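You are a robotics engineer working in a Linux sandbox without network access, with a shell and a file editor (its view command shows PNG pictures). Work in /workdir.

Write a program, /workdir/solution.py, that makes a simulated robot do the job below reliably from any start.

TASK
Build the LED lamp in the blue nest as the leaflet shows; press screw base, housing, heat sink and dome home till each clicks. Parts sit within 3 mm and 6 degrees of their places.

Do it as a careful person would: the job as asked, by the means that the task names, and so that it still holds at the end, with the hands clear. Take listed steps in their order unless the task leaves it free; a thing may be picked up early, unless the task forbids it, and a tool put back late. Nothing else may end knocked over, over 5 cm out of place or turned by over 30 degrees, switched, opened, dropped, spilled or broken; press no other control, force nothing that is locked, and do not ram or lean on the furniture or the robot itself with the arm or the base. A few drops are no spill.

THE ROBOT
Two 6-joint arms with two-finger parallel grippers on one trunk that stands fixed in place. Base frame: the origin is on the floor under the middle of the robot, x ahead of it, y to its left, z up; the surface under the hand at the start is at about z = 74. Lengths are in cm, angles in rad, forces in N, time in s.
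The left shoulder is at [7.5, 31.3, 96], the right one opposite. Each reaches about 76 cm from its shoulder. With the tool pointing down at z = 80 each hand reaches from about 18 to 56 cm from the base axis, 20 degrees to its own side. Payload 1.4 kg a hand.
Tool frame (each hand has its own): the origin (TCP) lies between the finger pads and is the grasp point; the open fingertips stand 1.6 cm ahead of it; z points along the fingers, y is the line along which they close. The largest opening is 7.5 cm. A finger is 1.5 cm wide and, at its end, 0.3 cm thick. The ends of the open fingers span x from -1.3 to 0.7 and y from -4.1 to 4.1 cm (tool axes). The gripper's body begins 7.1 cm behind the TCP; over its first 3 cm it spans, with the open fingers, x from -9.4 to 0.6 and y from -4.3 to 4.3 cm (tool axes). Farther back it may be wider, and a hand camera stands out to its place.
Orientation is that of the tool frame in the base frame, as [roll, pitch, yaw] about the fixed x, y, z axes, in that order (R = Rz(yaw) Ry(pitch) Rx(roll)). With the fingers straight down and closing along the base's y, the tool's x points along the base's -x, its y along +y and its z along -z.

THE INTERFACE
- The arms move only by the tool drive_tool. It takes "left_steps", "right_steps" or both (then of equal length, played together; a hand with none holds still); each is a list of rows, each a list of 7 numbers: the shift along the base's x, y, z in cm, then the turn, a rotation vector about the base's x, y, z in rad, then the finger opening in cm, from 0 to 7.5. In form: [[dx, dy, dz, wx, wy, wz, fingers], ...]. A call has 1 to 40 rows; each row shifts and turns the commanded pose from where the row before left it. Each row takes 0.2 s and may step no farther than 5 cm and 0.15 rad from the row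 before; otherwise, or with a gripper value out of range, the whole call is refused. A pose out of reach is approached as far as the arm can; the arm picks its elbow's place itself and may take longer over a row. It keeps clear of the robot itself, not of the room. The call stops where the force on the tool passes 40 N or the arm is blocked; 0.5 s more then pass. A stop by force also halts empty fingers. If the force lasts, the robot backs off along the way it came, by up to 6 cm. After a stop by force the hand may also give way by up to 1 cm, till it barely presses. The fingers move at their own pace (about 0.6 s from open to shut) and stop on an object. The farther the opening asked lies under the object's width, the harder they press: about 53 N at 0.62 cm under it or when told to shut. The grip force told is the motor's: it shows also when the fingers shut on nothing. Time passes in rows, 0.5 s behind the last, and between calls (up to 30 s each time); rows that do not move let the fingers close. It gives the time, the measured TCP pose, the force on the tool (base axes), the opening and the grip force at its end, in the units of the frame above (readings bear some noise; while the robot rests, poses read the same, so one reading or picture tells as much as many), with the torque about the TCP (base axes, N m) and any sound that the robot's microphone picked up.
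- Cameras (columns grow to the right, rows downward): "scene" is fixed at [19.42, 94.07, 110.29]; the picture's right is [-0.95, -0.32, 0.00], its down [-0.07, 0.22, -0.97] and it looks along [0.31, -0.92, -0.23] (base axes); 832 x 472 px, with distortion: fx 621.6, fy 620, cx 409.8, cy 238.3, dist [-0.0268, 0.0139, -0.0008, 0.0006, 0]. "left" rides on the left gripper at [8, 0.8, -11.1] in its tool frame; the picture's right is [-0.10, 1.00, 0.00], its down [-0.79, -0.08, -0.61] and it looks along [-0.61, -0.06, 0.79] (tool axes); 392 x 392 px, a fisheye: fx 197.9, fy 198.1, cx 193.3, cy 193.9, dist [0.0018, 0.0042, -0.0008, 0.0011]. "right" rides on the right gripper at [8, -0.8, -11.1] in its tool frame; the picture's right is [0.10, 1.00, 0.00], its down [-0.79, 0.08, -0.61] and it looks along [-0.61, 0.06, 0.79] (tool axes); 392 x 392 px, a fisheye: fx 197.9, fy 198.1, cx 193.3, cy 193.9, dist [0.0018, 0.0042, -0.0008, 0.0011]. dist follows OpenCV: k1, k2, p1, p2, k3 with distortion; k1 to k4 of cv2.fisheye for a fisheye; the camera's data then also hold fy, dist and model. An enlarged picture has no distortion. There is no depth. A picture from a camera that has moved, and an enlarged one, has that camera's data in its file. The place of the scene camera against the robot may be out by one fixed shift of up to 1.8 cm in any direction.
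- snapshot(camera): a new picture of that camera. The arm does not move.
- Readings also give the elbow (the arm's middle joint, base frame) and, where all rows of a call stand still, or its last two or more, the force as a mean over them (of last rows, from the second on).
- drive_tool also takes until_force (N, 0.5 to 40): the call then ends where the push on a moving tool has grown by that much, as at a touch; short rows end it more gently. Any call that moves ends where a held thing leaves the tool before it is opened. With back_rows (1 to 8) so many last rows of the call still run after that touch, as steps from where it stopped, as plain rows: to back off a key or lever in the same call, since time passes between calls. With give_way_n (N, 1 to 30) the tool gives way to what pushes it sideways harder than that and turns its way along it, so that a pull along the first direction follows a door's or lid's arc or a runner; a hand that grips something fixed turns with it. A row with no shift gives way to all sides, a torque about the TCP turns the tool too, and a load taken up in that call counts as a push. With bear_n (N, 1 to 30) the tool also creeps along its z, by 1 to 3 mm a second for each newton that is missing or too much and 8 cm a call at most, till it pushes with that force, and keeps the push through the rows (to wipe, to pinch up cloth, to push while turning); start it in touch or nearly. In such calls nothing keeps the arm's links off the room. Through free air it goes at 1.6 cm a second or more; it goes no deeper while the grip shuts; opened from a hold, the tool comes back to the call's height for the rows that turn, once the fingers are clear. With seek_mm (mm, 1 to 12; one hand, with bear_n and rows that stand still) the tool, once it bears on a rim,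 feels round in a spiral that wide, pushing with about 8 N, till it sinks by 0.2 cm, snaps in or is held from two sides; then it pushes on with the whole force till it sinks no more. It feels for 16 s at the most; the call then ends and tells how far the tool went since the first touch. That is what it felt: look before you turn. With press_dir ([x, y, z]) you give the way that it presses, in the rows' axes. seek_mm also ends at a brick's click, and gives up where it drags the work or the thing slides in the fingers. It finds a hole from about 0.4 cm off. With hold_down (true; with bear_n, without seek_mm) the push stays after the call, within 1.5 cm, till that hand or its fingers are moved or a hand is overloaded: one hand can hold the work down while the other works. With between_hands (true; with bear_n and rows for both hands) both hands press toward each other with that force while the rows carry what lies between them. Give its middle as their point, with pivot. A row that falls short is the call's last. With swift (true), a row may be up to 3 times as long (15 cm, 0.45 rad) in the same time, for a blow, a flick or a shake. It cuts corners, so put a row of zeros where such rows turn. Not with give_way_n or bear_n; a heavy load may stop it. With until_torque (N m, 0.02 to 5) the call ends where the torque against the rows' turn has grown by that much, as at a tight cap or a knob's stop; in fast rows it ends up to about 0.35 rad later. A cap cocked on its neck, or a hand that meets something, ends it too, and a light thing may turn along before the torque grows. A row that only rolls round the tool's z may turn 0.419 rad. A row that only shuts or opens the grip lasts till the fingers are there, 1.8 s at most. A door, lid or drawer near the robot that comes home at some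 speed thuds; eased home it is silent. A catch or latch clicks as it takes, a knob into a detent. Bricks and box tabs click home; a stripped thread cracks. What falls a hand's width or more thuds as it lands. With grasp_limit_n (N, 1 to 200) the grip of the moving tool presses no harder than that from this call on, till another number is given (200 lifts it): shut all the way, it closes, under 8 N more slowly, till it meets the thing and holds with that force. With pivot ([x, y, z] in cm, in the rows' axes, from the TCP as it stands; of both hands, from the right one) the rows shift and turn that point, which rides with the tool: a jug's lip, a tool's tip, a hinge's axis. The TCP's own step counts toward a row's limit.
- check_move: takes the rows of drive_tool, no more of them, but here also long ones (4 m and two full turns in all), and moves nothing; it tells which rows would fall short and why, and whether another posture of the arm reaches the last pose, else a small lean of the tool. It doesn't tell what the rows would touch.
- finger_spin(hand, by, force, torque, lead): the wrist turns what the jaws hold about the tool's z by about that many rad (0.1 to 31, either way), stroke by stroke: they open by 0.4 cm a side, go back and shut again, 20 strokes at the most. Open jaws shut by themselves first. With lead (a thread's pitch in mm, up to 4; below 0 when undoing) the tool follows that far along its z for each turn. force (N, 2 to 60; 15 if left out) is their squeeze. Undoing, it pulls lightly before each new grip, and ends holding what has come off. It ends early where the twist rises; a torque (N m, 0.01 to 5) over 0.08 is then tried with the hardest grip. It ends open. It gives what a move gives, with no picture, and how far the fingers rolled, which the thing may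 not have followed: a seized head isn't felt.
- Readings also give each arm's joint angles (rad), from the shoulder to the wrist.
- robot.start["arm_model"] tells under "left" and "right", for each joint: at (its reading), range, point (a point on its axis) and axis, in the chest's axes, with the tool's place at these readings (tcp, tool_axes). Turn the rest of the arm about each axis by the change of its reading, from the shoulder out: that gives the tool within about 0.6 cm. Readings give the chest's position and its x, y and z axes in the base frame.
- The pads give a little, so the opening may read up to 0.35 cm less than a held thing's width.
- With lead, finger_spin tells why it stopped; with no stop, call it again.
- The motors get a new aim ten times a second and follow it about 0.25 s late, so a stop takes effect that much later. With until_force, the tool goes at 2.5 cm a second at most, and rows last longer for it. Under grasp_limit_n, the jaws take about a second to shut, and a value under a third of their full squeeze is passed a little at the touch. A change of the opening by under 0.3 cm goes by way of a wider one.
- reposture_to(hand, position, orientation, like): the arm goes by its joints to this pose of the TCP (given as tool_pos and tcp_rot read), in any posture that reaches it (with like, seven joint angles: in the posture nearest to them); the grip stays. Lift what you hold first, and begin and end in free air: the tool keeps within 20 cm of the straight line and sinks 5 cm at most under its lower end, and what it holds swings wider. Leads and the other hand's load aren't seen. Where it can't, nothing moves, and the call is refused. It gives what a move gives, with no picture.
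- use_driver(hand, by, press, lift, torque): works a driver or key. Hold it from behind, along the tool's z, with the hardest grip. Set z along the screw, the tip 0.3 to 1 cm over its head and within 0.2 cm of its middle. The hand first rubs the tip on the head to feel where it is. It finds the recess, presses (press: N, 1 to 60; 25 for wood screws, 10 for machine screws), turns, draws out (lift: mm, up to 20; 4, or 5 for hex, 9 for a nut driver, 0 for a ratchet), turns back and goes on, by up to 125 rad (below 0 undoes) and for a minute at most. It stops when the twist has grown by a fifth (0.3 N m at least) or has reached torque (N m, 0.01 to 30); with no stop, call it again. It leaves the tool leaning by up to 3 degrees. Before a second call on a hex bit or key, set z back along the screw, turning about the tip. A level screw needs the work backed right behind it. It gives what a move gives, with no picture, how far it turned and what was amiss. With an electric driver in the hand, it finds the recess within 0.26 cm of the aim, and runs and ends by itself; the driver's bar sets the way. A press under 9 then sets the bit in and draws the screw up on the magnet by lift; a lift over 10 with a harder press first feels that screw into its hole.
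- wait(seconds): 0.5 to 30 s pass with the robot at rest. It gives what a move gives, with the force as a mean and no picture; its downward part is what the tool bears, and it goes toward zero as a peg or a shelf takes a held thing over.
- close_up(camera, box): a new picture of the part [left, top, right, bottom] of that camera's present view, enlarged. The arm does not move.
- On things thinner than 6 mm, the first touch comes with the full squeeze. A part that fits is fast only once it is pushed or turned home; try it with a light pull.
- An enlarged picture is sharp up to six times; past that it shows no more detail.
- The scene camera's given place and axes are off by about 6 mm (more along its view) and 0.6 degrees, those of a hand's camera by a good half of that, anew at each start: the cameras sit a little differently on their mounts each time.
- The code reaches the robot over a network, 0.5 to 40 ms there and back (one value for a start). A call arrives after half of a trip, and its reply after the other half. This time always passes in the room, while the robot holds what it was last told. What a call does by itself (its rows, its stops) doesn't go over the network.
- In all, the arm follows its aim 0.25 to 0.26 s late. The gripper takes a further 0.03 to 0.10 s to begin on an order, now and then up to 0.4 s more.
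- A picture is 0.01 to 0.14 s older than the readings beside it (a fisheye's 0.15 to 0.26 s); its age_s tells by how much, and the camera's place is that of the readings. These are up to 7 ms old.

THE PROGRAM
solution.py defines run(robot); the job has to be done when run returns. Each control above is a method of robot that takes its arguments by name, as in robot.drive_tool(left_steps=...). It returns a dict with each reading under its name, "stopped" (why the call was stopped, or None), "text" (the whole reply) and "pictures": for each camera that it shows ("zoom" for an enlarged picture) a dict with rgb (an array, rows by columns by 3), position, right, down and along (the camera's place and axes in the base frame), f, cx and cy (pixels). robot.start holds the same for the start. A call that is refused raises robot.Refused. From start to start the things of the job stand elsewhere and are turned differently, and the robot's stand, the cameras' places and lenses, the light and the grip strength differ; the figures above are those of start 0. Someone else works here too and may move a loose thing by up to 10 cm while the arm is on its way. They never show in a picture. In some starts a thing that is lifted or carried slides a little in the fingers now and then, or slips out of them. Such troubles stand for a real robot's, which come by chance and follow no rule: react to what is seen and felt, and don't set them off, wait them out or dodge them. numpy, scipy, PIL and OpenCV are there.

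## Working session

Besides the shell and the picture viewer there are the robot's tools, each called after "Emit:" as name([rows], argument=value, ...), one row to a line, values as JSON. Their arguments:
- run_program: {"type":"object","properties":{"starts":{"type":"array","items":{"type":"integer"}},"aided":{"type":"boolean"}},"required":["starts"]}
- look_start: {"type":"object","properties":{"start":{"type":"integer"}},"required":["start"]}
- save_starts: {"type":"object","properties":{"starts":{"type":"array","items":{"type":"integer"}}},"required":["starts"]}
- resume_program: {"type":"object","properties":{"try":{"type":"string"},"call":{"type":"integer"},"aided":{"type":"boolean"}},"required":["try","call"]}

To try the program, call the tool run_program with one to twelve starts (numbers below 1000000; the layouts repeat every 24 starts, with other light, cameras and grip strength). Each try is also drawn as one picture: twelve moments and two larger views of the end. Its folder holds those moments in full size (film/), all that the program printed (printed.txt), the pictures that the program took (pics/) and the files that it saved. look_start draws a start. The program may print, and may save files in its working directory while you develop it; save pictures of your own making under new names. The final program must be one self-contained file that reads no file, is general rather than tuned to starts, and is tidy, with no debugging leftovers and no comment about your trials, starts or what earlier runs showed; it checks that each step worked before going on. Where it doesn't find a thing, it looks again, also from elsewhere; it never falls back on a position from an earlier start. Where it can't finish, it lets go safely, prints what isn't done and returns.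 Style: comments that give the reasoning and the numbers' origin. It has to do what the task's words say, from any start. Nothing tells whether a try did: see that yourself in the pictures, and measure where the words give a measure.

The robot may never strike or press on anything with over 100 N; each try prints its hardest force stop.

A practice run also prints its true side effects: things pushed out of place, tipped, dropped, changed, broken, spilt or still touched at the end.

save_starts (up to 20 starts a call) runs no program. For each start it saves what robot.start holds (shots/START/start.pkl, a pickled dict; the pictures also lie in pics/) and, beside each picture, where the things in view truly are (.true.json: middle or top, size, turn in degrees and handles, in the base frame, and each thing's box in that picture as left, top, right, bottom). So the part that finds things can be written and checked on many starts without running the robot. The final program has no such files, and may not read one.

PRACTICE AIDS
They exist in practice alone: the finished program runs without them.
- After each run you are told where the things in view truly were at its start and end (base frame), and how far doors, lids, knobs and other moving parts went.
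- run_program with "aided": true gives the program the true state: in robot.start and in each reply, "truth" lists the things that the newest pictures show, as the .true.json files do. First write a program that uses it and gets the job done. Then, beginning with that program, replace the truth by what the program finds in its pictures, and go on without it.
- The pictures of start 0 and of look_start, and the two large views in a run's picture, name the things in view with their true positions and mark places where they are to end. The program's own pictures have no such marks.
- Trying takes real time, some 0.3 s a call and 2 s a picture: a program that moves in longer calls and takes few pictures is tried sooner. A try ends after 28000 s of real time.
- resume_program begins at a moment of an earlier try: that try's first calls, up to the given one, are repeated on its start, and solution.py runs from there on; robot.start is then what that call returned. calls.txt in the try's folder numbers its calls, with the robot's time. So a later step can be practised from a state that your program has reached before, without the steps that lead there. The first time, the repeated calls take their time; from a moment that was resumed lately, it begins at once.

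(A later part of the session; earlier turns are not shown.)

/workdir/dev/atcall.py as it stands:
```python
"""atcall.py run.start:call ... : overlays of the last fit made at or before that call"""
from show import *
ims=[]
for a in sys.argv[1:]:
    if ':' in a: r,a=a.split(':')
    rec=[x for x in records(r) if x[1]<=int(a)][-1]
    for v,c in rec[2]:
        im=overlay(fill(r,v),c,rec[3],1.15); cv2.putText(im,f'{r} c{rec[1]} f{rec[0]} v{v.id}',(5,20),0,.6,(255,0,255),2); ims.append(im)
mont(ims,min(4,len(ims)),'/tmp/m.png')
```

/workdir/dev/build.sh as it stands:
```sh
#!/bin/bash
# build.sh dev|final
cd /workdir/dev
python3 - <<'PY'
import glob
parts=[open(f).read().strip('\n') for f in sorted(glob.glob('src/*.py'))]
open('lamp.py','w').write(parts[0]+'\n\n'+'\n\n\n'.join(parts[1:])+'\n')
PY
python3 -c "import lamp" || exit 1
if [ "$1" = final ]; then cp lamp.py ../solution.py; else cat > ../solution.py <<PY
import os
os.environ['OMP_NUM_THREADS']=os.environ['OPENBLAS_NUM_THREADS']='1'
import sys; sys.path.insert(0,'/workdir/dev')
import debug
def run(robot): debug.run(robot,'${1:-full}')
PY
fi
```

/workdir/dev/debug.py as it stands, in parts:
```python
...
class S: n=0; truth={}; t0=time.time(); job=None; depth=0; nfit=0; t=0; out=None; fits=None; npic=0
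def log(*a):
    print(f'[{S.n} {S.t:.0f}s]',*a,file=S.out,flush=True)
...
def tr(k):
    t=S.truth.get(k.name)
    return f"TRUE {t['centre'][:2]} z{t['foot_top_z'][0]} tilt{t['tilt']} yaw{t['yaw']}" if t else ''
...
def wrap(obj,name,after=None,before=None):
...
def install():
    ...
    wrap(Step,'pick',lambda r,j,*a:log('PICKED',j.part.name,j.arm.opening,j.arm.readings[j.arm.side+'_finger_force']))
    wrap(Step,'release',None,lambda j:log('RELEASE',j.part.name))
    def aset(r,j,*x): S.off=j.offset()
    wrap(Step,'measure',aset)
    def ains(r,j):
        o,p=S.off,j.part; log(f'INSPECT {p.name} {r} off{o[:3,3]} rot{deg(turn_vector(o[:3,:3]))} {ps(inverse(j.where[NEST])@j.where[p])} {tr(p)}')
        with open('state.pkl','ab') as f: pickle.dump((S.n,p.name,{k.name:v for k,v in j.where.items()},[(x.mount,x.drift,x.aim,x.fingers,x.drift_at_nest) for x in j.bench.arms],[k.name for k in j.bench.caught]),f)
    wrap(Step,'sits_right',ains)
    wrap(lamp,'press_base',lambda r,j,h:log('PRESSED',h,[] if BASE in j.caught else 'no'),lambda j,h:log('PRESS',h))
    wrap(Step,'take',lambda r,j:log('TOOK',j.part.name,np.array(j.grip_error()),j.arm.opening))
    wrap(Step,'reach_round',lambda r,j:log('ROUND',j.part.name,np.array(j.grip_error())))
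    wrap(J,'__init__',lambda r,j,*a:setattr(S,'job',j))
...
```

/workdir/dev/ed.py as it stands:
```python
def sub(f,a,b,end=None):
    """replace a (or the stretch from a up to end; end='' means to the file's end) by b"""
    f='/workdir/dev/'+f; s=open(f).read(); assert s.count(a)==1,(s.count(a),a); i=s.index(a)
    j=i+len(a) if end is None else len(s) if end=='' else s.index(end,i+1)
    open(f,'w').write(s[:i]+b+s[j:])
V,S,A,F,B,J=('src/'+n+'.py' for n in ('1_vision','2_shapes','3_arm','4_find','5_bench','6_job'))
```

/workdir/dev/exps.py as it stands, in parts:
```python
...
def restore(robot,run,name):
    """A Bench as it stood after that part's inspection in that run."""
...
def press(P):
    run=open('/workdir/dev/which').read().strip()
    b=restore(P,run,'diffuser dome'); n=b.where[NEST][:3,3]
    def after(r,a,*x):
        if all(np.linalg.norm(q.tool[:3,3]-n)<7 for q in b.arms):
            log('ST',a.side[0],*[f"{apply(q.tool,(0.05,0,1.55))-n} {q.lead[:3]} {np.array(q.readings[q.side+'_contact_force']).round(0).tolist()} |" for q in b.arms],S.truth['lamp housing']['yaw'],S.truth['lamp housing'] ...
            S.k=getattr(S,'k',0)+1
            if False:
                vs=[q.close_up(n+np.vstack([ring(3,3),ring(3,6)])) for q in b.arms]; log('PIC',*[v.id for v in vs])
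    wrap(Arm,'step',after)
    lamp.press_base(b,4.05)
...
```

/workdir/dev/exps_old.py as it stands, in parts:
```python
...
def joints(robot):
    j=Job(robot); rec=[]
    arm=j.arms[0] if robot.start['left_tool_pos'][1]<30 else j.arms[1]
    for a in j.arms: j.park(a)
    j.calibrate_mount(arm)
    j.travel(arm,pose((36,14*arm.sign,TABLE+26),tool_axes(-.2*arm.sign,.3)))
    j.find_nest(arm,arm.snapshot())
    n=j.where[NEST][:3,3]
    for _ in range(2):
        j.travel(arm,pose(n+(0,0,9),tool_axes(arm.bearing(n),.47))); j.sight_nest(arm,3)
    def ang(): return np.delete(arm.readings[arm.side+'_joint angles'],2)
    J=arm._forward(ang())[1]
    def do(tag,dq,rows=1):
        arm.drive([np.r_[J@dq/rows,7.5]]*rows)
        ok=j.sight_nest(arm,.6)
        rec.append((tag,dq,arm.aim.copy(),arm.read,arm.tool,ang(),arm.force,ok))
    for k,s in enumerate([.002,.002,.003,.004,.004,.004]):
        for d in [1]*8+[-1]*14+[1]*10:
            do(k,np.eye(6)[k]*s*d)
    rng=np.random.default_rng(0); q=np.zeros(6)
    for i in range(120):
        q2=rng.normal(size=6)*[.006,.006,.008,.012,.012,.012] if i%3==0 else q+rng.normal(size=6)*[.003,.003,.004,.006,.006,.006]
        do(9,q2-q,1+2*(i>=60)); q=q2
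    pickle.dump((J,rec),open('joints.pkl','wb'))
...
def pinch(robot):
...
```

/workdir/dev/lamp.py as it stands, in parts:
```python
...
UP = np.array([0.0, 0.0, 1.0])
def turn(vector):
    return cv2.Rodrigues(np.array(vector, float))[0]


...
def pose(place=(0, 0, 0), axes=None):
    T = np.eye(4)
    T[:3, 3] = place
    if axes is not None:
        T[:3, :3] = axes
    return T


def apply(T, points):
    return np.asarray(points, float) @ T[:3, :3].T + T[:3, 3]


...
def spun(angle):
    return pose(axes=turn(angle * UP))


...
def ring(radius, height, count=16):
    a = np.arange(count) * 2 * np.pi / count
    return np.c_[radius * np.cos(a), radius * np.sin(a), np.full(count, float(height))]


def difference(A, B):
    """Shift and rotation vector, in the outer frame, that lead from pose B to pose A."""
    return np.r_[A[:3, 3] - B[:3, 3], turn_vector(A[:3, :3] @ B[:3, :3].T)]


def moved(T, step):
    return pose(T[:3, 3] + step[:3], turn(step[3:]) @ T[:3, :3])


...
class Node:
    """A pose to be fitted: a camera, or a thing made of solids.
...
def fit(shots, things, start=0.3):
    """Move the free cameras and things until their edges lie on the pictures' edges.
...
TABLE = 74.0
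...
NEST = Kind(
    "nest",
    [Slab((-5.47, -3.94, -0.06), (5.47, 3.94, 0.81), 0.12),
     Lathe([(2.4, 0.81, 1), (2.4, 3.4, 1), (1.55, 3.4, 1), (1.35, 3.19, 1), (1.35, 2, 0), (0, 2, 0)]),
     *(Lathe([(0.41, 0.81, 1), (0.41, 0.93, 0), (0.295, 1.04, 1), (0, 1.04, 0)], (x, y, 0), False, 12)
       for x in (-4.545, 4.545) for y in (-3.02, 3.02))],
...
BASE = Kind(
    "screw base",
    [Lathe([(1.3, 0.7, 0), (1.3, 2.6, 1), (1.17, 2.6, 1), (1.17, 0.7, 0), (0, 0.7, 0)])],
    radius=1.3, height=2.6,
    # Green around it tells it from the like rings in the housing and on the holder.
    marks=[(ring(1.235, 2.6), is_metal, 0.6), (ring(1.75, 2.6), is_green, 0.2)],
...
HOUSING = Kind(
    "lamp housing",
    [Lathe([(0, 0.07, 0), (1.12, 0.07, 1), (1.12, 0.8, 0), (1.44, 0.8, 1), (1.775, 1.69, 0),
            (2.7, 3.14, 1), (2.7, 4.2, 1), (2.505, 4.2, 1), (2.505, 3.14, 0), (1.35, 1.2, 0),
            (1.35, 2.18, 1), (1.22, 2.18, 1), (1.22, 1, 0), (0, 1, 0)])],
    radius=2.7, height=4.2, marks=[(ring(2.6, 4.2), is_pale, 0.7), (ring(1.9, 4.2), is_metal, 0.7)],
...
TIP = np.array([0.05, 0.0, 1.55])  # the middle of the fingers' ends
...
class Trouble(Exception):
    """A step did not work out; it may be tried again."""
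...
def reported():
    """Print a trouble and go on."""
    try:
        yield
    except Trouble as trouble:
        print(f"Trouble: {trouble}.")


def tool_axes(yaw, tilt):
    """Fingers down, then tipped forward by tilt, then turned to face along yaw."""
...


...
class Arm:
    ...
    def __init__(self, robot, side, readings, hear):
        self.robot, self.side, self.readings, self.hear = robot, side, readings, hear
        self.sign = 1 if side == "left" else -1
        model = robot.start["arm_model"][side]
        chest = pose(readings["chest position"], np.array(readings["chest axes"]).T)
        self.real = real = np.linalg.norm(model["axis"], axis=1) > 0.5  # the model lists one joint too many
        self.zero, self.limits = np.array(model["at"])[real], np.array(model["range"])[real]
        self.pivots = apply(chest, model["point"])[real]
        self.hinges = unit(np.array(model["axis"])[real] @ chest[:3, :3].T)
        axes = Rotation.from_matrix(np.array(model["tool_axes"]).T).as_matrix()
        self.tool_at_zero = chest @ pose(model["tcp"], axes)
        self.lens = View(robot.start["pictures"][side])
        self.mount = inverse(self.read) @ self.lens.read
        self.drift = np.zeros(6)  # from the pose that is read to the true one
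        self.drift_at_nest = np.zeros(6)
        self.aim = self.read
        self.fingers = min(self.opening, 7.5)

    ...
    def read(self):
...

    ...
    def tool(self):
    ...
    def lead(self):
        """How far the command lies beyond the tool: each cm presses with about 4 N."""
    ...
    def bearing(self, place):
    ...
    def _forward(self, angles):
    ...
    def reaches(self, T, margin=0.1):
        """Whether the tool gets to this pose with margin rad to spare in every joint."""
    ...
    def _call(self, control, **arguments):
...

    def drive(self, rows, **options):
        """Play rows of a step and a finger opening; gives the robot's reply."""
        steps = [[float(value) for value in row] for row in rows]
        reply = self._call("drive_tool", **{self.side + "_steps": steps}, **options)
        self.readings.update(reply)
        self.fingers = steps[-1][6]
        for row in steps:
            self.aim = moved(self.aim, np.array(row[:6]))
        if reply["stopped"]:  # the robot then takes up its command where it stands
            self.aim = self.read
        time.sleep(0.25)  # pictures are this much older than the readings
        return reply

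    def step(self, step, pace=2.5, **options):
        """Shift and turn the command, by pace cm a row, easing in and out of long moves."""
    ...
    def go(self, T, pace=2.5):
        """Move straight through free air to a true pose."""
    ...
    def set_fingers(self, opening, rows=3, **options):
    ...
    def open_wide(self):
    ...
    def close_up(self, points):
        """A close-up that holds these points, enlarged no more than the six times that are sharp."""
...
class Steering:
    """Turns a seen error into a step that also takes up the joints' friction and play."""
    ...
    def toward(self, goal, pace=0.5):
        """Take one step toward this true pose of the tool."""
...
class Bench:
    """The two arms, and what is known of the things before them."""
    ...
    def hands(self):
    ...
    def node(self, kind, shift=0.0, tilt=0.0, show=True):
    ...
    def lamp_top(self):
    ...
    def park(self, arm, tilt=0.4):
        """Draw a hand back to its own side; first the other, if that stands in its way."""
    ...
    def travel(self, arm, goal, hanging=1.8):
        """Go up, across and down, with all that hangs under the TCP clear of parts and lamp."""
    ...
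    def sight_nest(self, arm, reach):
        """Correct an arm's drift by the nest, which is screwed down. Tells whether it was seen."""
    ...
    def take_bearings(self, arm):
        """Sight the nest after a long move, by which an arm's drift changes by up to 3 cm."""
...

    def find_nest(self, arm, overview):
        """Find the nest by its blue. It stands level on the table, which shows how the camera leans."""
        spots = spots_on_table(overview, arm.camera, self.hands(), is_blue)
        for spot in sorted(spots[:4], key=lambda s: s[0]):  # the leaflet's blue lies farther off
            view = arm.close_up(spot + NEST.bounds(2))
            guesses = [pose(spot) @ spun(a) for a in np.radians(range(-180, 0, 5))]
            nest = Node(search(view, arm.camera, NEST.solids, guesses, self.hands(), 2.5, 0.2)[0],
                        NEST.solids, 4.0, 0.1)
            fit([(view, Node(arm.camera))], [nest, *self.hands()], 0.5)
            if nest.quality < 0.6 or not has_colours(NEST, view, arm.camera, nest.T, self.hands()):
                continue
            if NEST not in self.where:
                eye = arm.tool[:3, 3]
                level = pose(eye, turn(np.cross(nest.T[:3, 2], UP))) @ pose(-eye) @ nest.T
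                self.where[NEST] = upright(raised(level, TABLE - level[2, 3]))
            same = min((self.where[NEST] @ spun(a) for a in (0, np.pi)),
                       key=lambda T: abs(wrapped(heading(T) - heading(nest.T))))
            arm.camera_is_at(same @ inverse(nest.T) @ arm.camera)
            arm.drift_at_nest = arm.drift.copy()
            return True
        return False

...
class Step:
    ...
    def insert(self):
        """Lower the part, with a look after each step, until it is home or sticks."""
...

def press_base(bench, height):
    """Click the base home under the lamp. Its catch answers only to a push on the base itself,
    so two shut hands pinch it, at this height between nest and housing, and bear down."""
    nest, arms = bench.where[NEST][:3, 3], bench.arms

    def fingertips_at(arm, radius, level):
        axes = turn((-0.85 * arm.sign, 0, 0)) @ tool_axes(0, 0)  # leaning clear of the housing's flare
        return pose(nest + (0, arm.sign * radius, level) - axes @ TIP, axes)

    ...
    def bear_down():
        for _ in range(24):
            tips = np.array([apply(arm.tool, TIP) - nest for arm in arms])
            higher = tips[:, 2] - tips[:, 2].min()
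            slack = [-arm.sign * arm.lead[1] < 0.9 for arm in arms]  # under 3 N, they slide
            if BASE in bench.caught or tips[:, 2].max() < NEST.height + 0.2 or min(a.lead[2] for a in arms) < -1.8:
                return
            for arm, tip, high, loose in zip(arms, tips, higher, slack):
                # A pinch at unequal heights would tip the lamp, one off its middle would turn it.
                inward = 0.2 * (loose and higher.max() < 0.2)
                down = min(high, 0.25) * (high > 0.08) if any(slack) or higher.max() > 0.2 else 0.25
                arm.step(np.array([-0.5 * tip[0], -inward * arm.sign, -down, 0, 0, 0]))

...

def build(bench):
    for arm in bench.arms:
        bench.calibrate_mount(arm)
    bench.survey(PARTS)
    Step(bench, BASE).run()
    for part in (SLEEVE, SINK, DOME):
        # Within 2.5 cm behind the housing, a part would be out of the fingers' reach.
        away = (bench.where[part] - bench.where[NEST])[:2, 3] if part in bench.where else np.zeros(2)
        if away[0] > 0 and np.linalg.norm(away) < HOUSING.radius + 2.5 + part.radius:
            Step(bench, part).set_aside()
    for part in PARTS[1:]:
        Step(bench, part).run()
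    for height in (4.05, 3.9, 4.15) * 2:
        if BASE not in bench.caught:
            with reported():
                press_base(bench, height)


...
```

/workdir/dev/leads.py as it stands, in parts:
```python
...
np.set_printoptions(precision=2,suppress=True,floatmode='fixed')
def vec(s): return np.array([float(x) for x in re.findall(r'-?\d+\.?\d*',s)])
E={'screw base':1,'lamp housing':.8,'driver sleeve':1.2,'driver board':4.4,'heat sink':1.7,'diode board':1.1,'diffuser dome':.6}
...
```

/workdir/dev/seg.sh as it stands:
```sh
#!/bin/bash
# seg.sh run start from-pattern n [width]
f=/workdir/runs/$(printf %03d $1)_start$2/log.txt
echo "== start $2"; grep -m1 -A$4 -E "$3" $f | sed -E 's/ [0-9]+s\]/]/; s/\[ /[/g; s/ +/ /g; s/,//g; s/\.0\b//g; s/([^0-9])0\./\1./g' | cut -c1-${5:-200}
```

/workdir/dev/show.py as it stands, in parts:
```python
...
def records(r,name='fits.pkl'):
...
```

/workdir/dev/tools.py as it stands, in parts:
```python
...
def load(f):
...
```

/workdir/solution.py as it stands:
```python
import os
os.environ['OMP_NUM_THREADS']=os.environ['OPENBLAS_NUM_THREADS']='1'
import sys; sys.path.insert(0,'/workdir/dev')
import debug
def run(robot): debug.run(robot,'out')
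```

```bash
cd /workdir/runs && python3 - <<'PY'
import glob,re
for d in sorted(glob.glob('03[01]_*')):
    L=open(d+'/log.txt').read().split('PRESS 4.05')[1].split('PRESSED')[0].split('\n')
    s=[int(l[1:].split()[0]) for l in L if 'sight_nest' in l]; k=[int(l[1:].split()[0]) for l in L if 'snap' in l]
    nl=sum('sight_nest left' in l for l in L); nr=sum('sight_nest right' in l for l in L)
    t=re.findall(r'INSPECT diffuser.*TRUE (\[.*?\])',open(d+'/log.txt').read())[-1]
    print(d[9:],t,nl,nr,'F',sum('False' in l for l in L),'calls to snap',[x-s[-1] for x in k],end=' | ')
PY
sed -n '/^def fit/,/^def search/p' ../dev/src/1_vision.py | head -75
```

```text
100 [50.9, 9.9] 9 9 F 0 calls to snap [6] | 101 [46.0, 5.0] 6 7 F 0 calls to snap [15] | 102 [51.0, 9.9] 6 6 F 0 calls to snap [11] | 103 [46.0, -0.1] 6 9 F 0 calls to snap [11] | 104 [46.0, 5.0] 9 10 F 0 calls to snap [18] | 105 [51.0, -5.0] 7 11 F 0 calls to snap [13] | 106 [51.0, 0.0] 6 11 F 0 calls to snap [12] | 107 [46.0, -5.0] 6 8 F 0 calls to snap [9] | 96 [51.0, 5.0] 9 6 F 0 calls to snap [16] | 97 [46.0, -5.0] 6 13 F 0 calls to snap [11] | 98 [46.0, 0.0] 9 6 F 0 calls to snap [6] | 99 [46.0, -5.0] 9 9 F 0 calls to snap [16] | 120 [51.0, 5.0] 6 7 F 0 calls to snap [11] | 121 [46.0, -5.0] 6 9 F 0 calls to snap [11] | 122 [46.0, 0.0] 13 6 F 0 calls to snap [6] | 123 [45.9, -5.0] 7 7 F 0 calls to snap [11] | 124 [51.0, 9.9] 9 7 F 0 calls to snap [10] | 125 [46.0, 5.0] 6 6 F 0 calls to snap [3] | 126 [51.0, 9.9] 6 6 F 0 calls to snap [6] | 127 [46.0, 0.0] 6 6 F 0 calls to snap [13] | 128 [46.0, 5.0] 6 9 F 0 calls to snap [14] | 129 [51.0, -5.0] 7 8 F 0 calls to snap [15] | 130 [51.0, 0.0] 10 6 F 0 calls to snap [15] | 131 [46.0, -5.0] 6 13 F 0 calls to snap [9] | def fit(shots, things, start=0.3):
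    """Move the free cameras and things until their edges lie on the pictures' edges.

    shots are (view, camera) pairs. Edges are first sought about start cm from where
    they are expected, then in an ever narrower band, down to 0.2 mm or about a pixel.
    """
    nodes = [camera for _, camera in shots] + list(things)
    free = [node for node in nodes if node.free]
    slot = {id(node): slice(6 * i, 6 * i + 6) for i, node in enumerate(free)}
    prior = np.concatenate([node.spread for node in free]) ** -2
    bands = np.geomspace(start, 0.02, int(np.log(start / 0.02) / np.log(1.45)) + 2)
    for band in (start, *bands, 0.02):
        normal_matrix = np.diag(prior)
        pull = prior * np.concatenate([difference(node.guess, node.T) for node in free])
        for node in nodes:
            node.tally = np.zeros((len(shots), 2))
        for shot, (view, camera) in enumerate(shots):
            back = inverse(camera.T)
            for thing in things:
                if not thing.show or not (thing.free or camera.free):
                    continue
                points, pixels, normals = visible_edges(view, camera.T, thing, things)
                if len(points) < 3:
                    continue
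                # Pixels that an edge moves along its normal for each cm along x, y and z.
                nudged = view.pixels(apply(back, points[:, None] + 0.01 * np.eye(3)))
                gain = np.einsum("nij,nj->ni", nudged - pixels[:, None], normals) / 0.01
                scale = np.median(np.linalg.norm(gain, axis=1))
                width = max(band * scale, 1.2 if view.fisheye is None else 0.8)
                offset, weight, clear = match_edges(view, pixels, normals, width)
                matched = (np.abs(offset) < max(width, 0.035 * scale)) & (clear > 0.15)
                rows = np.zeros((len(points), len(prior)))
                for node, sign in ((thing, 1), (camera, -1)):
                    node.tally[shot] += matched.sum(), len(points)
                    if node.free:
                        lever = points - node.T[:3, 3]
                        rows[:, slot[id(node)]] = sign * np.c_[gain, np.cross(lever, gain)]
                weight = 0.15 * weight / width ** 2  # neighbouring points share their errors
                normal_matrix += rows.T @ (rows * weight[:, None])
                pull += rows.T @ (weight * offset)
        step = np.linalg.solve(normal_matrix, pull)
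        for node in free:
            node.T = moved(node.T, step[slot[id(node)]])


def edge_field(view, shrink):
    """How clearly an edge runs through each pixel of the shrunk picture, as a vector at twice
    the edge normal's angle, so that light-to-dark and dark-to-light count alike."""
    small = cv2.resize(view.rgb, None, fx=1 / shrink, fy=1 / shrink, interpolation=cv2.INTER_AREA)
    gx, gy = (cv2.Sobel(small, cv2.CV_32F, *order, ksize=3) / 4 for order in ((1, 0), (0, 1)))
    field = np.dstack([(gx * gx - gy * gy).sum(axis=2), 2 * (gx * gy).sum(axis=2)])
    strength = np.maximum(np.sqrt(np.linalg.norm(field, axis=2, keepdims=True)) - 6, 0)
    return cv2.GaussianBlur((unit(field) * strength / (strength + 30)).astype(np.float32), (0, 0), 1.0)


def along_sight(T, camera, reach, step):
    """A pose, and its copies up to reach cm nearer and farther."""
    ray, n = unit((T - camera)[:3, 3]), int(reach / step + 0.01)
    return [pose(k * step * ray) @ T for k in sorted(range(-n, n + 1), key=abs)]


def search(view, camera, solids, guesses, others, reach, grain=0.12):
```

```bash
cd /workdir/dev && cp -r src /tmp/src_031 && python3 - <<'PY'
from ed import *
sub(A,"    def drive(self, rows, **options):",'''    def order(self, rows):
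        """Add rows of a step and a finger opening to the command; gives them as drive_tool takes them."""
        steps = [[float(value) for value in row] for row in rows]
        self.fingers = steps[-1][6]
        for row in steps:
            self.aim = moved(self.aim, np.array(row[:6]))
        return {self.side + "_steps": steps}

    def drive(self, rows, **options):
        """Play such rows; gives the robot's reply."""
        reply = self._call("drive_tool", **self.order(rows), **options)
        self.readings.update(reply)
''','        if reply["stopped"]:  # the robot then')
sub(B,"    def find_nest(self, arm, overview):",'''    def lamp_stands(self, arm):
        """Whether this hand's camera sees the lamp upright in the nest."""
        nest, lamp = self.node(NEST), self.lamp(0.0)[BASE]
        view = arm.close_up(apply(nest.T, np.vstack([ring(3.5, NEST.height), ring(3.5, self.lamp_top() - TABLE)])))
        fit([(view, Node(arm.camera))], [lamp, nest, *self.hands()], 0.3)
        return lamp.quality > 0.45

    def find_nest(self, arm, overview):''')
sub(J,"def press_base(bench, height):",'''class Pinch:
    """Clicks the base home under the lamp. Its catch answers only to a push on the base itself,
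    so two shut hands pinch it between nest and housing and bear down."""

    # Over the nest's foot. Under 3.65 the fingertips meet the nest; over 4.2 they lift the housing.
    LEVEL = 4.0

    def __init__(self, bench):
        self.bench, self.arms = bench, bench.arms
        nest = bench.where[NEST][:3, 3]
        # Turned like this, the line of the pinch leaves both wrists equally far from their shoulders.
        self.frame = pose(nest) @ spun(-1.5 * np.arctan2(nest[1], nest[0]))

    def run(self):
        self.bench.in_work = BASE
        for arm in self.arms:
            self.bench.park(arm)
        try:
            for arm in self.arms:
                self.approach(arm)
            self.bear_down()
        finally:
            self.withdraw()

    def fingertips_at(self, arm, radius, level):
        axes = turn((-0.85 * arm.sign, 0, 0)) @ tool_axes(0, 0)  # leaning clear of the housing's flare
        return self.frame @ pose((0, arm.sign * radius, level) - axes @ TIP, axes)

    def shift(self, arm, along, outward, up):
        return np.r_[self.frame[:3, :3] @ (along, arm.sign * outward, up), 0, 0, 0]

    def sight(self, arm):
        """Where a hand's fingertips truly are, in the frame of the pinch."""
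        if not self.bench.sight_nest(arm, 1.0):
            self.bench.take_bearings(arm)
        return apply(inverse(self.frame) @ arm.tool, TIP)

    def approach(self, arm):
        self.bench.travel(arm, self.fingertips_at(arm, 9, 12))
        self.bench.take_bearings(arm)
        if not self.bench.lamp_stands(arm):
            raise Trouble("the lamp does not stand in the nest")
        arm.set_fingers(0)
        arm.go(self.fingertips_at(arm, 5, 6.5))
        steering = Steering(arm)
        for radius in (3.5, 2.6, 2.1, 1.85, *[1.7] * 8):  # they touch at 1.5
            self.sight(arm)
            goal = self.fingertips_at(arm, radius, self.LEVEL + 0.5 * (radius - 1.7))
            if radius == 1.7 and np.abs(difference(goal, arm.tool)).max() < 0.12:
                return
            steering.toward(goal)

    def bear_down(self):
        for _ in range(24):
            if BASE in self.bench.caught or min(arm.lead[2] for arm in self.arms) < -1.8:
                return
            tips = np.array([self.sight(arm) for arm in self.arms])
            higher = tips[:, 2] - min(tips[:, 2].min(), self.LEVEL - 0.1)
            slack = [arm.lead @ self.shift(arm, 0, -1, 0) < 0.9 for arm in self.arms]  # under 3 N, they slide
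            for arm, tip, high, loose in zip(self.arms, tips, higher, slack):
                # A pinch at unequal heights would tip the lamp, one off its middle would turn it.
                inward = 0.2 * (loose and higher.max() < 0.2)
                down = min(high, 0.25) * (high > 0.08) if any(slack) or higher.max() > 0.2 else 0.25
                arm.step(self.shift(arm, -0.5 * tip[0], -inward, -down))

    def withdraw(self):
        """Fingers under the housing must go out sideways before they may rise."""
        under = [arm for arm in self.arms if arm.tool[2, 3] < TABLE + 10]
        if len(under) == 2:  # both at once, as a push from one side undoes the catch
            left, right = ([np.r_[(self.shift(arm, 0, 1.2, 0) - arm.lead) / 8, 0]] * 8 for arm in under)
            under[0].drive(left, **under[1].order(right))
        for arm in under:
            arm.go(self.fingertips_at(arm, 4, 5), 0.5)
            arm.go(self.fingertips_at(arm, 9, 12))
            arm.open_wide()


''',"def build(bench):")
sub(J,"    for height in (4.05, 3.9, 4.15) * 2:\n","    for _ in range(5):\n")
sub(J,"press_base(bench, height)","Pinch(bench).run()")
sub('debug.py',"    wrap(lamp,'press_base'","""    wrap(Pinch,'run',lambda r,j:log('PRESSED',[] if BASE in j.bench.caught else 'no',tr(HOUSING)),lambda j:log('PRESS',tr(HOUSING)))
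    wrap(Pinch,'bear_down',lambda r,j:log('BORNE'),lambda j:log('BEAR'))
    wrap(Pinch,'sight',lambda r,j,a:log('tip',a.side[0],r,'lead',a.lead[:3]@j.frame[:3,:3],np.round(a.readings[a.side+'_contact_force']).tolist(),tr(HOUSING)))
    wrap(J,'lamp_stands',lambda r,j,a:log('STANDS',a.side,r,f'f{S.nfit}',S.q))
""","    wrap(Step,'take'")
PY
cat >> exps.py <<'PY'
def press3(P):
    import glob
    now=np.array(P.start['left_tool_pos']); run=open('/workdir/dev/which').read().strip()
    if run=='auto':
        run=min((d.split('/')[-2] for d in glob.glob('/workdir/runs/03[01]_*/log.txt')),key=lambda r:abs(P.start['t']-float(open(f'/workdir/runs/{r}/calls.txt').readlines()[int([l for l in open(f'/workdir/runs/{r}/log.txt') if 'INSPECT diffuser' in l][-1][1:].split()[0])-1].split()[1]))+np.linalg.norm(np.array(pickle.load(open(f'/workdir/runs/{r}/start.pkl','rb'))['chest position'])-P.start['chest position']))
    log('RUN',run)
    job=restore(P,run,'diffuser dome')
    for k in range(5):
        p=Pinch(job)
        with reported(): p.run()
        if BASE in job.caught and k<4:
            a=job.arms[0 if job.where[NEST][1,3]>0 else 1]; a.set_fingers(0); a.go(p.fingertips_at(a,4.5,8)); job.sight_nest(a,2.0)
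            a.go(p.fingertips_at(a,3.3,7.8),0.3)
            for i in range(20):
                if BASE in job.caught: a.step(p.shift(a,0,-.1,0))
            log('POPPED',i,BASE not in job.caught); a.go(p.fingertips_at(a,9,12)); a.open_wide()
PY
echo 031_start124 > which; ./build.sh press3; python3 names.py; grep -h "INSPECT diffuser" ../runs/031_start12[169]/log.txt ../runs/030_start10[02]/log.txt | cut -c1-20
```

```text
undefined set()
unused []
long []
[474 457s] INSPECT d
[476 453s] INSPECT d
[472 446s] INSPECT d
[541 538s] INSPECT d
[485 448s] INSPECT d
```

Emit:
resume_program(try="031_start124", call=500, aided=true)

```text
start 124: the program ran to its end; ended at 533 s after 14 calls; force stops 0; side effects: none; picture: runs/042_start124/film.png
truly, at the start (base frame, cm): driver sleeve middle [52.2, -5.6, 76.2], turned -127.0 degrees; driver board middle [45.6, 32.3, 77.7], turned -101.0 degrees; diode board middle [46.6, 37.4, 76.3], turned -101.0 degrees; screw base middle [64.2, 6.4, 75.3], turned -175.0 degrees; lamp housing middle [40.6, 12.1, 76.1], turned 91.0 degrees; heat sink middle [38.6, -13.6, 75.0], turned 59.0 degrees; diffuser dome middle [57.7, 6.1, 75.9], turned 18.0 degrees; parts holder middle [45.6, 32.3, 75.0], turned -101.0 degrees
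truly, at the end (base frame, cm): driver sleeve middle [51.0, 9.9, 81.0], turned -90.0 degrees; driver board middle [51.0, 10.0, 81.7], turned 90.0 degrees; diode board middle [50.9, 9.9, 84.0], turned -90.0 degrees; screw base middle [51.0, 9.9, 77.3], turned -176.0 degrees; lamp housing middle [51.0, 9.9, 79.9], turned 94.0 degrees; heat sink middle [51.0, 9.9, 82.5], turned 72.0 degrees; diffuser dome middle [51.0, 9.9, 84.8], turned 14.0 degrees; parts holder middle [45.6, 32.3, 75.0], turned -101.0 degrees; leaflet middle [79.6, 7.1, 87.3], turned -88.0 degrees
Trouble: the left arm fell short.
Trouble: the left arm fell short.
Trouble: the left arm fell short.
Trouble: the left arm fell short.
Trouble: the left arm fell short.
real 25s cpu 0s done 7
```

```bash
cd /workdir/dev && cat > pinch.py <<'PY'
"""pinch.py RUNGLOB: one line a pinch"""
import sys,glob,re,numpy as np
def vec(s): return np.array([float(x) for x in re.findall(r'-?\d+\.?\d*',s)])
for g in sys.argv[1:]:
  for d in sorted(glob.glob(f'/workdir/runs/{int(g):03d}_*')):
    for seg in re.split(r'\] PRESS ?(?=T|\n)',open(d+'/log.txt').read())[1:]:
        a,_,b=seg.partition('BEAR'); 
        tips=np.array([vec(m) for m in re.findall(r'tip . \[(.*?)\]',b)]).reshape(-1,3); tilt=[int(x) for x in re.findall(r'tilt(\d+)',seg)] or [0]; yaw=[float(x) for x in re.findall(r' yaw(-?[\d.]+)\n',seg)] or [0]
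        at=np.array([vec(m) for m in re.findall(r'tip . \[(.*?)\]',a)]).reshape(-1,3); near=at[np.abs(at[:,1])<1.75]
        print(d.split('/')[-1].replace('_start','.'),'st',*re.findall(r'STANDS \w+ \w+ f\d+ ([\d.]+)',seg),'appr',a.count('tip l'),a.count('tip r'),f'{near[:,2].max(initial=0):.2f}','F',seg.count('False'),'rounds',len(tips)//2,f'z{tips[:,2].min(initial=9):.2f}-{tips[:,2].max(initial=0):.2f} x{np.abs(tips[:,0]).max(initial=0):.2f} tilt',max(tilt),'turn',yaw[-1]-yaw[0],*re.findall(r'heard: (\w+[\w, ]*)',seg.split('PRESSED')[0]),'OK' if 'PRESSED []' in seg else 'FAIL')
PY
python3 pinch.py 42; grep -E "Error|TROUBLE|POPPED" ../runs/042*/log.txt
```

```text
042.124 st appr 0 0 0.00 F 0 rounds 0 z9.00-0.00 x0.00 tilt 0 turn 0.0 FAIL
042.124 st appr 0 0 0.00 F 0 rounds 0 z9.00-0.00 x0.00 tilt 0 turn 0.0 FAIL
042.124 st appr 0 0 0.00 F 0 rounds 0 z9.00-0.00 x0.00 tilt 0 turn 0.0 FAIL
042.124 st appr 0 0 0.00 F 0 rounds 0 z9.00-0.00 x0.00 tilt 0 turn 0.0 FAIL
042.124 st appr 0 0 0.00 F 0 rounds 0 z9.00-0.00 x0.00 tilt 0 turn 0.0 FAIL
[6 506s] TROUBLE the left arm fell short
[8 512s] TROUBLE the left arm fell short
[10 520s] TROUBLE the left arm fell short
[12 526s] TROUBLE the left arm fell short
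[14 533s] TROUBLE the left arm fell short
```

```bash
cd /workdir/dev && head -9 ../runs/042*/log.txt | cut -c1-420; cat > /tmp/ik.py <<'PY'
import sys; sys.path.insert(0,'/workdir/dev')
from lamp import *
import pickle
np.set_printoptions(precision=2,suppress=True)
class R: start=pickle.load(open('/workdir/runs/031_start124/start.pkl','rb'))
b=Bench(R); print(b.arms[0].limits.T)
def ik(a,T):
    angles=np.array([-a.sign*a.bearing(T[:3,3]),.6,1.6,.5,1.57,0]); sc=np.array([1,1,1,20,20,20])
    for _ in range(60):
        now,j=a._forward(angles); e,j=difference(T,now)*sc,j*sc[:,None]; s=np.linalg.solve(j.T@j+np.eye(6),j.T@e); angles=angles+s*min(1,.3/np.abs(s).max())
    return angles
if __name__=='__main__':
  for n in ((51,10),(46,10),(51,5),(46,0),(56,10)):
    b.where[NEST]=pose((*n,74)); p=Pinch(b)
    for ang in (0,-.1,-.2,-.3):
        p.frame=pose((*n,74))@spun(ang)
        print(n,ang,*[ik(a,p.fingertips_at(a,r,h)) for a in b.arms for r,h in ((9,12),(1.5,4))][:4])
PY
python3 /tmp/ik.py
```

```text
[0 490s] RUN 031_start124
[0 490s] PRESS TRUE [51.0, 9.9] z77.8 tilt0 yaw94.0
[1 491s] go left [0.12 0.01 0.35] [-0.13  0.06  0.02] [50.48  9.43 90.99]
[2 495s] go left [ 0.01 -0.11 -0.13] [-0.25  0.44 -0.29] [30.11 33.77 96.97]
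[3 497s] go right [0.11 0.05 0.35] [-0.04 -0.08  0.05] [44.39 -2.10 90.87]
[4 501s] go right [-0.30  0.10 -0.05] [0.24 0.40 0.19] [ 30.96 -31.04  96.77]
[5 504s] go left [ 1.28 -2.08 -0.47] [-5.25  9.45 -1.88] [52.23 20.99 91.81] t: 504.3|left_tool_pos: [52.23, 20.99, 91.81]|left_tcp_rot: [-2.478, 0.208, 2.934]|left_contact_force: [5.2, 0.3, -1.0]|left_ft_torque: [0.11, -0.35, -0.03]|left_opening: 7.05|left_finger_force: 0.0|left_joint angles: [-0.014, 1.035, 0.0, 0.637, 1.438, 0.881, -0.283]|left_elbow: [30.69, 30.3, 109.51 29]|right_elbow: [0.2, -29.28, 121.2]|left
[6 506s] go left [ 1.10 -1.65 -3.53] [-4.71  9.23 -1.68] [52.41 20.56 91.39] t: 505.5|left_tool_pos: [52.41, 20.56, 91.39]|left_tcp_rot: [-2.468, 0.206, 2.932]|left_contact_force: [-3.0, -0.5, -0.7]|left_ft_torque: [0.07, -0.5, -0.01]|left_opening: 7.05|left_finger_force: 0.0|left_joint angles: [-0.007, 1.054, 0.0, 0.623, 1.435, 0.873, -0.278]|left_elbow: [31.01, 30.22, 109. 29]|right_elbow: [0.2, -29.28, 121.2]|left
[6 506s] TROUBLE the left arm fell short
[[-2.58 -1.54  0.03 -1.54  0.03 -2.06]
 [ 3.02  2.06  3.05  1.54  3.11  2.06]]
(51, 10) 0 [-0.05  1.06  0.89  1.25  0.72 -0.08] [0.1  1.12 1.1  0.81 0.73 0.15] [0.34 1.05 0.92 0.81 0.78 0.49] [0.47 1.31 0.74 0.61 0.83 0.65]
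(51, 10) -0.1 [-0.04  1.39  0.24  1.67  0.73 -0.21] [0.1  1.24 0.85 1.04 0.72 0.01] [0.35 0.91 1.21 0.57 0.83 0.63] [0.47 1.19 1.   0.4  0.89 0.77]
(51, 10) -0.2 [-0.03  1.28  0.47  1.57  0.74 -0.28] [ 0.11  1.47  0.4   1.37  0.72 -0.13] [0.36 0.8  1.42 0.38 0.88 0.76] [0.48 1.11 1.18 0.23 0.95 0.89]
(51, 10) -0.3 [-0.01  1.3   0.44  1.63  0.76 -0.38] [ 0.13  1.48  0.38  1.44  0.74 -0.23] [0.38 0.72 1.59 0.22 0.95 0.89] [0.5  1.05 1.32 0.09 1.02 1.  ]
(46, 10) 0 [-0.06  0.82  1.34  1.05  0.72 -0.09] [0.11 0.93 1.49 0.6  0.73 0.16] [0.37 0.82 1.36 0.57 0.8  0.53] [0.51 1.07 1.24 0.32 0.86 0.7 ]
(46, 10) -0.1 [-0.05  0.95  1.1   1.25  0.73 -0.22] [0.12 1.01 1.33 0.79 0.72 0.02] [0.38 0.72 1.55 0.38 0.84 0.67] [0.52 1.01 1.39 0.16 0.91 0.82]
(46, 10) -0.2 [-0.03  1.11  0.8   1.48  0.75 -0.34] [ 0.13  1.1   1.15  0.98  0.72 -0.11] [0.4  0.64 1.72 0.22 0.9  0.8 ] [0.53 0.95 1.52 0.02 0.98 0.94]
(46, 10) -0.3 [-0.01  1.39  0.24  1.82  0.77 -0.44] [ 0.14  1.21  0.93  1.18  0.74 -0.24] [0.43 0.56 1.86 0.08 0.97 0.93] [ 0.55  0.91  1.62 -0.09  1.05  1.04]
(51, 5) 0 [0.05 1.01 0.99 1.09 0.72 0.07] [0.2  1.12 1.11 0.69 0.74 0.29] [0.24 1.01 1.   0.86 0.75 0.36] [0.38 1.21 0.95 0.58 0.8  0.55]
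(51, 5) -0.1 [ 0.06  1.24  0.55  1.41  0.72 -0.07] [0.2  1.24 0.86 0.93 0.73 0.15] [0.25 0.87 1.27 0.63 0.79 0.5 ] [0.39 1.11 1.16 0.38 0.84 0.67]
(51, 5) -0.2 [ 0.07  1.28  0.46  1.49  0.73 -0.16] [0.21 1.47 0.39 1.27 0.72 0.01] [0.26 0.76 1.48 0.43 0.83 0.64] [0.39 1.04 1.32 0.21 0.9  0.8 ]
(51, 5) -0.3 [ 0.08  1.3   0.43  1.55  0.74 -0.25] [ 0.22  1.42  0.49  1.26  0.73 -0.08] [0.28 0.67 1.66 0.26 0.89 0.78] [0.41 0.98 1.46 0.07 0.96 0.91]
(46, 0) 0 [0.16 0.77 1.43 0.75 0.74 0.25] [0.32 0.96 1.46 0.38 0.78 0.47] [0.16 0.77 1.43 0.76 0.74 0.25] [0.32 0.96 1.46 0.38 0.78 0.47]
(46, 0) -0.1 [0.17 0.9  1.2  0.97 0.72 0.1 ] [0.32 1.03 1.29 0.57 0.75 0.33] [0.16 0.67 1.63 0.56 0.76 0.39] [0.33 0.89 1.6  0.21 0.82 0.6 ]
(46, 0) -0.2 [ 0.18  1.05  0.91  1.21  0.72 -0.04] [0.33 1.13 1.09 0.78 0.73 0.19] [0.17 0.57 1.8  0.38 0.8  0.53] [0.33 0.84 1.72 0.06 0.87 0.73]
(46, 0) -0.3 [ 0.19  1.39  0.24  1.64  0.73 -0.17] [0.33 1.25 0.84 1.01 0.72 0.05] [0.19 0.49 1.95 0.22 0.84 0.67] [ 0.34  0.79  1.83 -0.09  0.93  0.85]
(56, 10) 0 [-0.05  1.29  0.45  1.41  0.72 -0.04] [0.09 1.54 0.24 1.25 0.73 0.14] [0.31 1.32 0.4  1.05 0.78 0.48] [0.43 1.48 0.4  0.76 0.83 0.64]
(56, 10) -0.1 [-0.04  1.31  0.41  1.48  0.73 -0.14] [0.1  1.44 0.46 1.19 0.72 0.04] [0.32 1.2  0.65 0.87 0.81 0.59] [0.43 1.49 0.39 0.72 0.87 0.74]
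(56, 10) -0.2 [-0.03  1.32  0.4   1.53  0.74 -0.23] [ 0.1   1.44  0.44  1.26  0.73 -0.07] [0.33 1.01 1.02 0.59 0.86 0.72] [0.44 1.38 0.63 0.54 0.92 0.85]
(56, 10) -0.3 [-0.01  1.32  0.4   1.57  0.76 -0.32] [ 0.11  1.45  0.42  1.34  0.74 -0.18] [0.34 0.89 1.26 0.39 0.93 0.85] [0.45 1.25 0.9  0.33 0.99 0.96]
```

```bash
cd /workdir/dev && python3 - <<'PY'
from ed import *
sub(J,"        self.bench, self.arms = bench, bench.arms\n",'''        self.bench, self.arms, self.nest = bench, bench.arms, bench.where[NEST][:3, 3]
        # A nearly straight arm moves in jerks; it bends more if its hand comes a little from the front.
        self.yaw = 0.0
        while self.yaw < 0.3 and not all(arm.reaches(self.fingertips_at(arm, 1.5, self.LEVEL), 0.27)
                                         for arm in self.arms):
            self.yaw += 0.04

''',"    def run(self):\n        self.bench.in_work = BASE")
sub(J,"        axes = turn((-0.85 * arm.sign, 0, 0))",'''        lean = turn((-0.85 * arm.sign, 0, 0))  # clear of the housing's flare
        axes = turn(self.yaw * arm.sign * UP) @ lean @ tool_axes(0, 0)
        return pose(self.nest + (0, arm.sign * radius, level) - axes @ TIP, axes)

    def sight(self, arm):
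        """Where a hand's fingertips truly are, from the nest's foot."""
        if not self.bench.sight_nest(arm, 1.0):
            self.bench.take_bearings(arm)
        return apply(arm.tool, TIP) - self.nest

''',"    def approach(self, arm):")
sub(J,"arm.lead @ self.shift(arm, 0, -1, 0) < 0.9","-arm.sign * arm.lead[1] < 0.9")
sub(J,"self.shift(arm, -0.5 * tip[0], -inward, -down)","np.array([-0.5 * tip[0], -inward * arm.sign, -down, 0, 0, 0])")
sub(J,"(self.shift(arm, 0, 1.2, 0) - arm.lead)","((0, 1.2 * arm.sign, 0, 0, 0, 0) - arm.lead)")
sub('debug.py',"@j.frame[:3,:3]","")
sub('debug.py',"log('BEAR')","log('BEAR',j.yaw)")
PY
./build.sh press3; python3 names.py
```

```text
undefined set()
unused []
long []
```

Emit:
resume_program(try="031_start124", call=500, aided=true)

```text
start 124: the program ran to its end; ended at 588 s after 98 calls; force stops 0; side effects: none; picture: runs/043_start124/film.png
truly, at the start (base frame, cm): driver sleeve middle [52.2, -5.6, 76.2], turned -127.0 degrees; driver board middle [45.6, 32.3, 77.7], turned -101.0 degrees; diode board middle [46.6, 37.4, 76.3], turned -101.0 degrees; screw base middle [64.2, 6.4, 75.3], turned -175.0 degrees; lamp housing middle [40.6, 12.1, 76.1], turned 91.0 degrees; heat sink middle [38.6, -13.6, 75.0], turned 59.0 degrees; diffuser dome middle [57.7, 6.1, 75.9], turned 18.0 degrees; parts holder middle [45.6, 32.3, 75.0], turned -101.0 degrees
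truly, at the end (base frame, cm): screw base middle [51.0, 10.0, 77.3], turned -176.0 degrees; lamp housing middle [51.0, 10.0, 79.9], turned 94.0 degrees; heat sink middle [51.0, 10.0, 82.5], turned 72.0 degrees; diffuser dome middle [51.0, 10.0, 84.8], turned 14.0 degrees; parts holder middle [45.6, 32.3, 75.0], turned -101.0 degrees; leaflet middle [79.6, 7.1, 87.3], turned -88.0 degrees
AttributeError: 'Pinch' object has no attribute 'shift'
real 95s cpu 4s done 7
```

```bash
cd /workdir/dev && python3 pinch.py 43; grep -E "Error|TROUBLE|POPPED|BEAR" ../runs/043*/log.txt; ./seg.sh 43 124 BEAR 60 | grep -v sight_nest | head -32
```

```text
043.124 st 0.87 0.71 appr 8 8 3.89 F 0 rounds 9 z3.66-4.20 x0.23 tilt 2 turn 0.0 snap OK
[46 543s] BEAR 0.2
AttributeError: 'Pinch' object has no attribute 'shift'
== start 124
[46] BEAR .2
[47] tip l [-.01 1.72 3.92] lead [.17 .02 .17] [1 0 -0] TRUE [51 9.9] z77.8 tilt0 yaw94
[48] tip r [-.01 -1.68 3.89] lead [.18 .05 .44] [-2 -1 -2] TRUE [51 9.9] z77.8 tilt0 yaw94
[51] tip l [-.00 1.72 3.93] lead [.18 -.13 .16] [0 0 -2] TRUE [51 9.9] z77.8 tilt0 yaw94
[52] tip r [.05 -1.66 3.96] lead [.27 .03 .37] [5 2 -2] TRUE [51 9.9] z77.8 tilt0 yaw94
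[55] tip l [.06 1.70 3.96] lead [.15 -.19 .15] [1 0 -1] TRUE [51 10] z77.8 tilt0 yaw94
[56] tip r [.14 -1.63 4.07] lead [.16 .19 .26] [-1 0 -1] TRUE [51 10] z77.8 tilt0 yaw94
[59] tip l [.05 1.58 3.97] lead [.13 -.22 .13] [1 0 0] TRUE [51 10] z77.7 tilt2 yaw94
[60] tip r [.23 -1.59 4.20] lead [.08 .27 .05] [-6 -3 1] TRUE [51 10] z77.7 tilt2 yaw94
[63] tip l [.05 1.58 3.97] lead [.11 -.22 .13] [1 1 -2] TRUE [51 10] z77.8 tilt1 yaw95
[64] tip r [.23 -1.57 4.12] lead [-.07 .24 -.21] [4 0 1] TRUE [51 10] z77.8 tilt1 yaw95
[67] tip l [.03 1.58 3.96] lead [.10 -.23 .13] [2 0 -0] TRUE [51 10] z77.8 tilt0 yaw95
[68] tip r [.13 -1.60 3.73] lead [-.04 .26 -.03] [2 1 -1] TRUE [51 10] z77.8 tilt0 yaw95
[71] tip l [-.00 1.52 3.88] lead [.14 -.16 -.01] [0 -0 -1] TRUE [51 9.9] z77.7 tilt1 yaw95
[72] tip r [.10 -1.60 3.68] lead [-.05 .26 .01] [2 -0 -0] TRUE [51 9.9] z77.8 tilt1 yaw95
[75] tip l [.04 1.51 3.82] lead [.09 -.33 -.14] [1 1 -0] TRUE [51.1 9.9] z77.7 tilt1 yaw94
[76] tip r [.10 -1.59 3.66] lead [-.11 .42 .07] [-5 -3 2] TRUE [51.1 9.9] z77.7 tilt1 yaw94
[79] tip l [.10 1.50 3.77] lead [.02 -.50 -.26] [0 2 1] TRUE [51.1 10] z77.7 tilt1 yaw94
[80] tip r [.11 -1.59 3.67] lead [-.16 .60 .06] [0 -2 0] TRUE [51.1 10] z77.7 tilt1 yaw94
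[82] REPLY drive_tool None ['heard: snap'] ['heard']
[82] BORNE
[84] go left [.24 .05 .39] [-.40 -.53 -.55] [50.14 14.12 79.34]
[85] go left [.27 .12 .39] [-.38 -.64 -.44] [50.11 19.05 86.34]
[87] go right [-.10 .00 .38] [.36 -.15 .43] [50.60 5.62 80.69]
[88] go right [.05 -.02 .50] [.54 -.58 .43] [50.45 .64 87.57]
[89] PRESSED [] TRUE [51 10] z77.8 tilt0 yaw94
[91] go left [-.07 -.07 -.67] [-.17 .76 -.16] [50.45 14.74 83.40]
[93] go left [.04 -.04 -.52] [-.04 .57 -.31] [50.16 13.63 82.86]
[93] Traceback (most recent call last):
 File "/workdir/dev/debug.py" line 103 in run
 import exps; getattr(expsmode)(P)
```

```bash
cd /workdir/dev && python3 - <<'PY'
from ed import *
sub(J,"                arm.step(np.array([-0.5 * tip[0]","                down = max(down, arm.lead[2] + 0.15)  # a tip creeps toward its command: keep that below it\n                arm.step(np.array([-0.5 * tip[0]")
sub('exps.py',"p.shift(a,0,-.1,0)","np.r_[0,-.1*a.sign,0,0,0,0]")
PY
./build.sh press3; python3 names.py
```

```text
undefined set()
unused []
long []
```

Emit:
resume_program(try="031_start124", call=500, aided=true)

```text
start 124: the program ran to its end; ended at 802 s after 256 calls; force stops 0; side effects: none; picture: runs/044_start124/film.png
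truly, at the start (base frame, cm): driver sleeve middle [52.2, -5.6, 76.2], turned -127.0 degrees; driver board middle [45.6, 32.3, 77.7], turned -101.0 degrees; diode board middle [46.6, 37.4, 76.3], turned -101.0 degrees; screw base middle [64.2, 6.4, 75.3], turned -175.0 degrees; lamp housing middle [40.6, 12.1, 76.1], turned 91.0 degrees; heat sink middle [38.6, -13.6, 75.0], turned 59.0 degrees; diffuser dome middle [57.7, 6.1, 75.9], turned 18.0 degrees; parts holder middle [45.6, 32.3, 75.0], turned -101.0 degrees
truly, at the end (base frame, cm): screw base middle [51.0, 9.9, 77.3], turned -174.0 degrees; lamp housing middle [51.1, 9.7, 79.9], turned 96.0 degrees; heat sink middle [51.1, 9.5, 82.5], turned 75.0 degrees; diffuser dome middle [51.1, 9.3, 84.8], turned 16.0 degrees; parts holder middle [45.6, 32.3, 75.0], turned -101.0 degrees; leaflet middle [79.6, 7.1, 87.3], turned -88.0 degrees
Trouble: the lamp does not stand in the nest.
Trouble: the lamp does not stand in the nest.
real 256s cpu 10s done 7
```

```bash
cd /workdir/dev && python3 pinch.py 44; grep -E "Error|TROUBLE|POPPED|BEAR" ../runs/044*/log.txt | tr '\n' ' '
```

```text
044.124 st 0.88 0.68 appr 8 7 4.07 F 0 rounds 4 z3.89-4.13 x0.22 tilt 2 turn 3.0 snap OK
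044.124 st 0.86 0.70 appr 5 5 4.12 F 0 rounds 4 z3.66-4.12 x0.14 tilt 1 turn 1.0 snap OK
044.124 st 0.74 0.73 appr 5 8 4.12 F 0 rounds 7 z3.73-4.11 x0.12 tilt 2 turn -1.0 snap OK
044.124 st 0.16 appr 0 0 0.00 F 1 rounds 0 z9.00-0.00 x0.00 tilt 5 turn 0.0 FAIL
044.124 st 0.17 appr 0 0 0.00 F 1 rounds 0 z9.00-0.00 x0.00 tilt 5 turn 0.0 FAIL
[44 542s] BEAR 0.2 [76 576s] POPPED 19 True [112 627s] BEAR 0.2 [149 667s] POPPED 19 True [191 722s] BEAR 0.2 [240 768s] POPPED 19 True [250 790s] TROUBLE the lamp does not stand in the nest [256 801s] TROUBLE the lamp does not stand in the nest 
```

```bash
cd /workdir/dev && OMP_NUM_THREADS=1 python3 - <<'PY'
from show import *
import glob
last=None
for rec in records('31.124'):
    if rec[1]>490 and rec[1]<720:
        t=rec[5]['diffuser dome']; s=(t['centre'],t['tilt'])
        if s!=last: print(rec[1],s,end='; ')
        last=s
print()
for d in sorted(glob.glob('../runs/0[23][0167]_*')):
    try: L=open(d+'/log.txt').read()
    except: continue
    if 'PRESS 4' not in L: continue
    n=int([l for l in L.split('\n') if 'PRESS 4' in l][0][1:].split()[0]); r=d.split('/')[-1].replace('_start','.').lstrip('0')
    try: print(r,[rec[5]['diffuser dome']['tilt'] for rec in records(r) if rec[1]>n][0],end='; ')
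    except Exception as e: pass
PY
OMP_NUM_THREADS=1 python3 atcall.py 44.124:8 250
```

```text
491 ([51.3, 9.9, 84.9], 1); 494 ([51.2, 10.0, 84.8], 1); 498 ([51.0, 9.9, 84.8], 0); 564 ([51.0, 10.0, 84.9], 0); 576 ([51.0, 9.9, 84.9], 0); 612 ([51.0, 10.0, 84.9], 0); 710 ([59.3, 11.1, 76.3], 115); 
20.25 0; 20.27 0; 20.28 0; 26.24 0; 26.35 1; 26.49 0; 26.52 0; 26.53 0; 26.54 1; 26.55 0; 26.56 0; 26.58 1; 26.59 0; 27.72 0; 27.73 0; 27.74 0; 27.75 1; 27.76 1; 27.77 1; 27.78 0; 27.79 0; 27.80 1; 27.81 0; 27.82 0; 27.83 0; 30.100 0; 30.101 0; 30.102 0; 30.103 0; 30.104 0; 30.105 0; 30.106 0; 30.107 0; 30.96 0; 30.97 0; 30.98 0; 30.99 0; 31.120 0; 31.121 1; 31.122 0; 31.123 0; 31.124 0; 31.125 0; 31.126 0; 31.127 0; 31.128 0; 31.129 0; 31.130 0; 31.131 0; 
```

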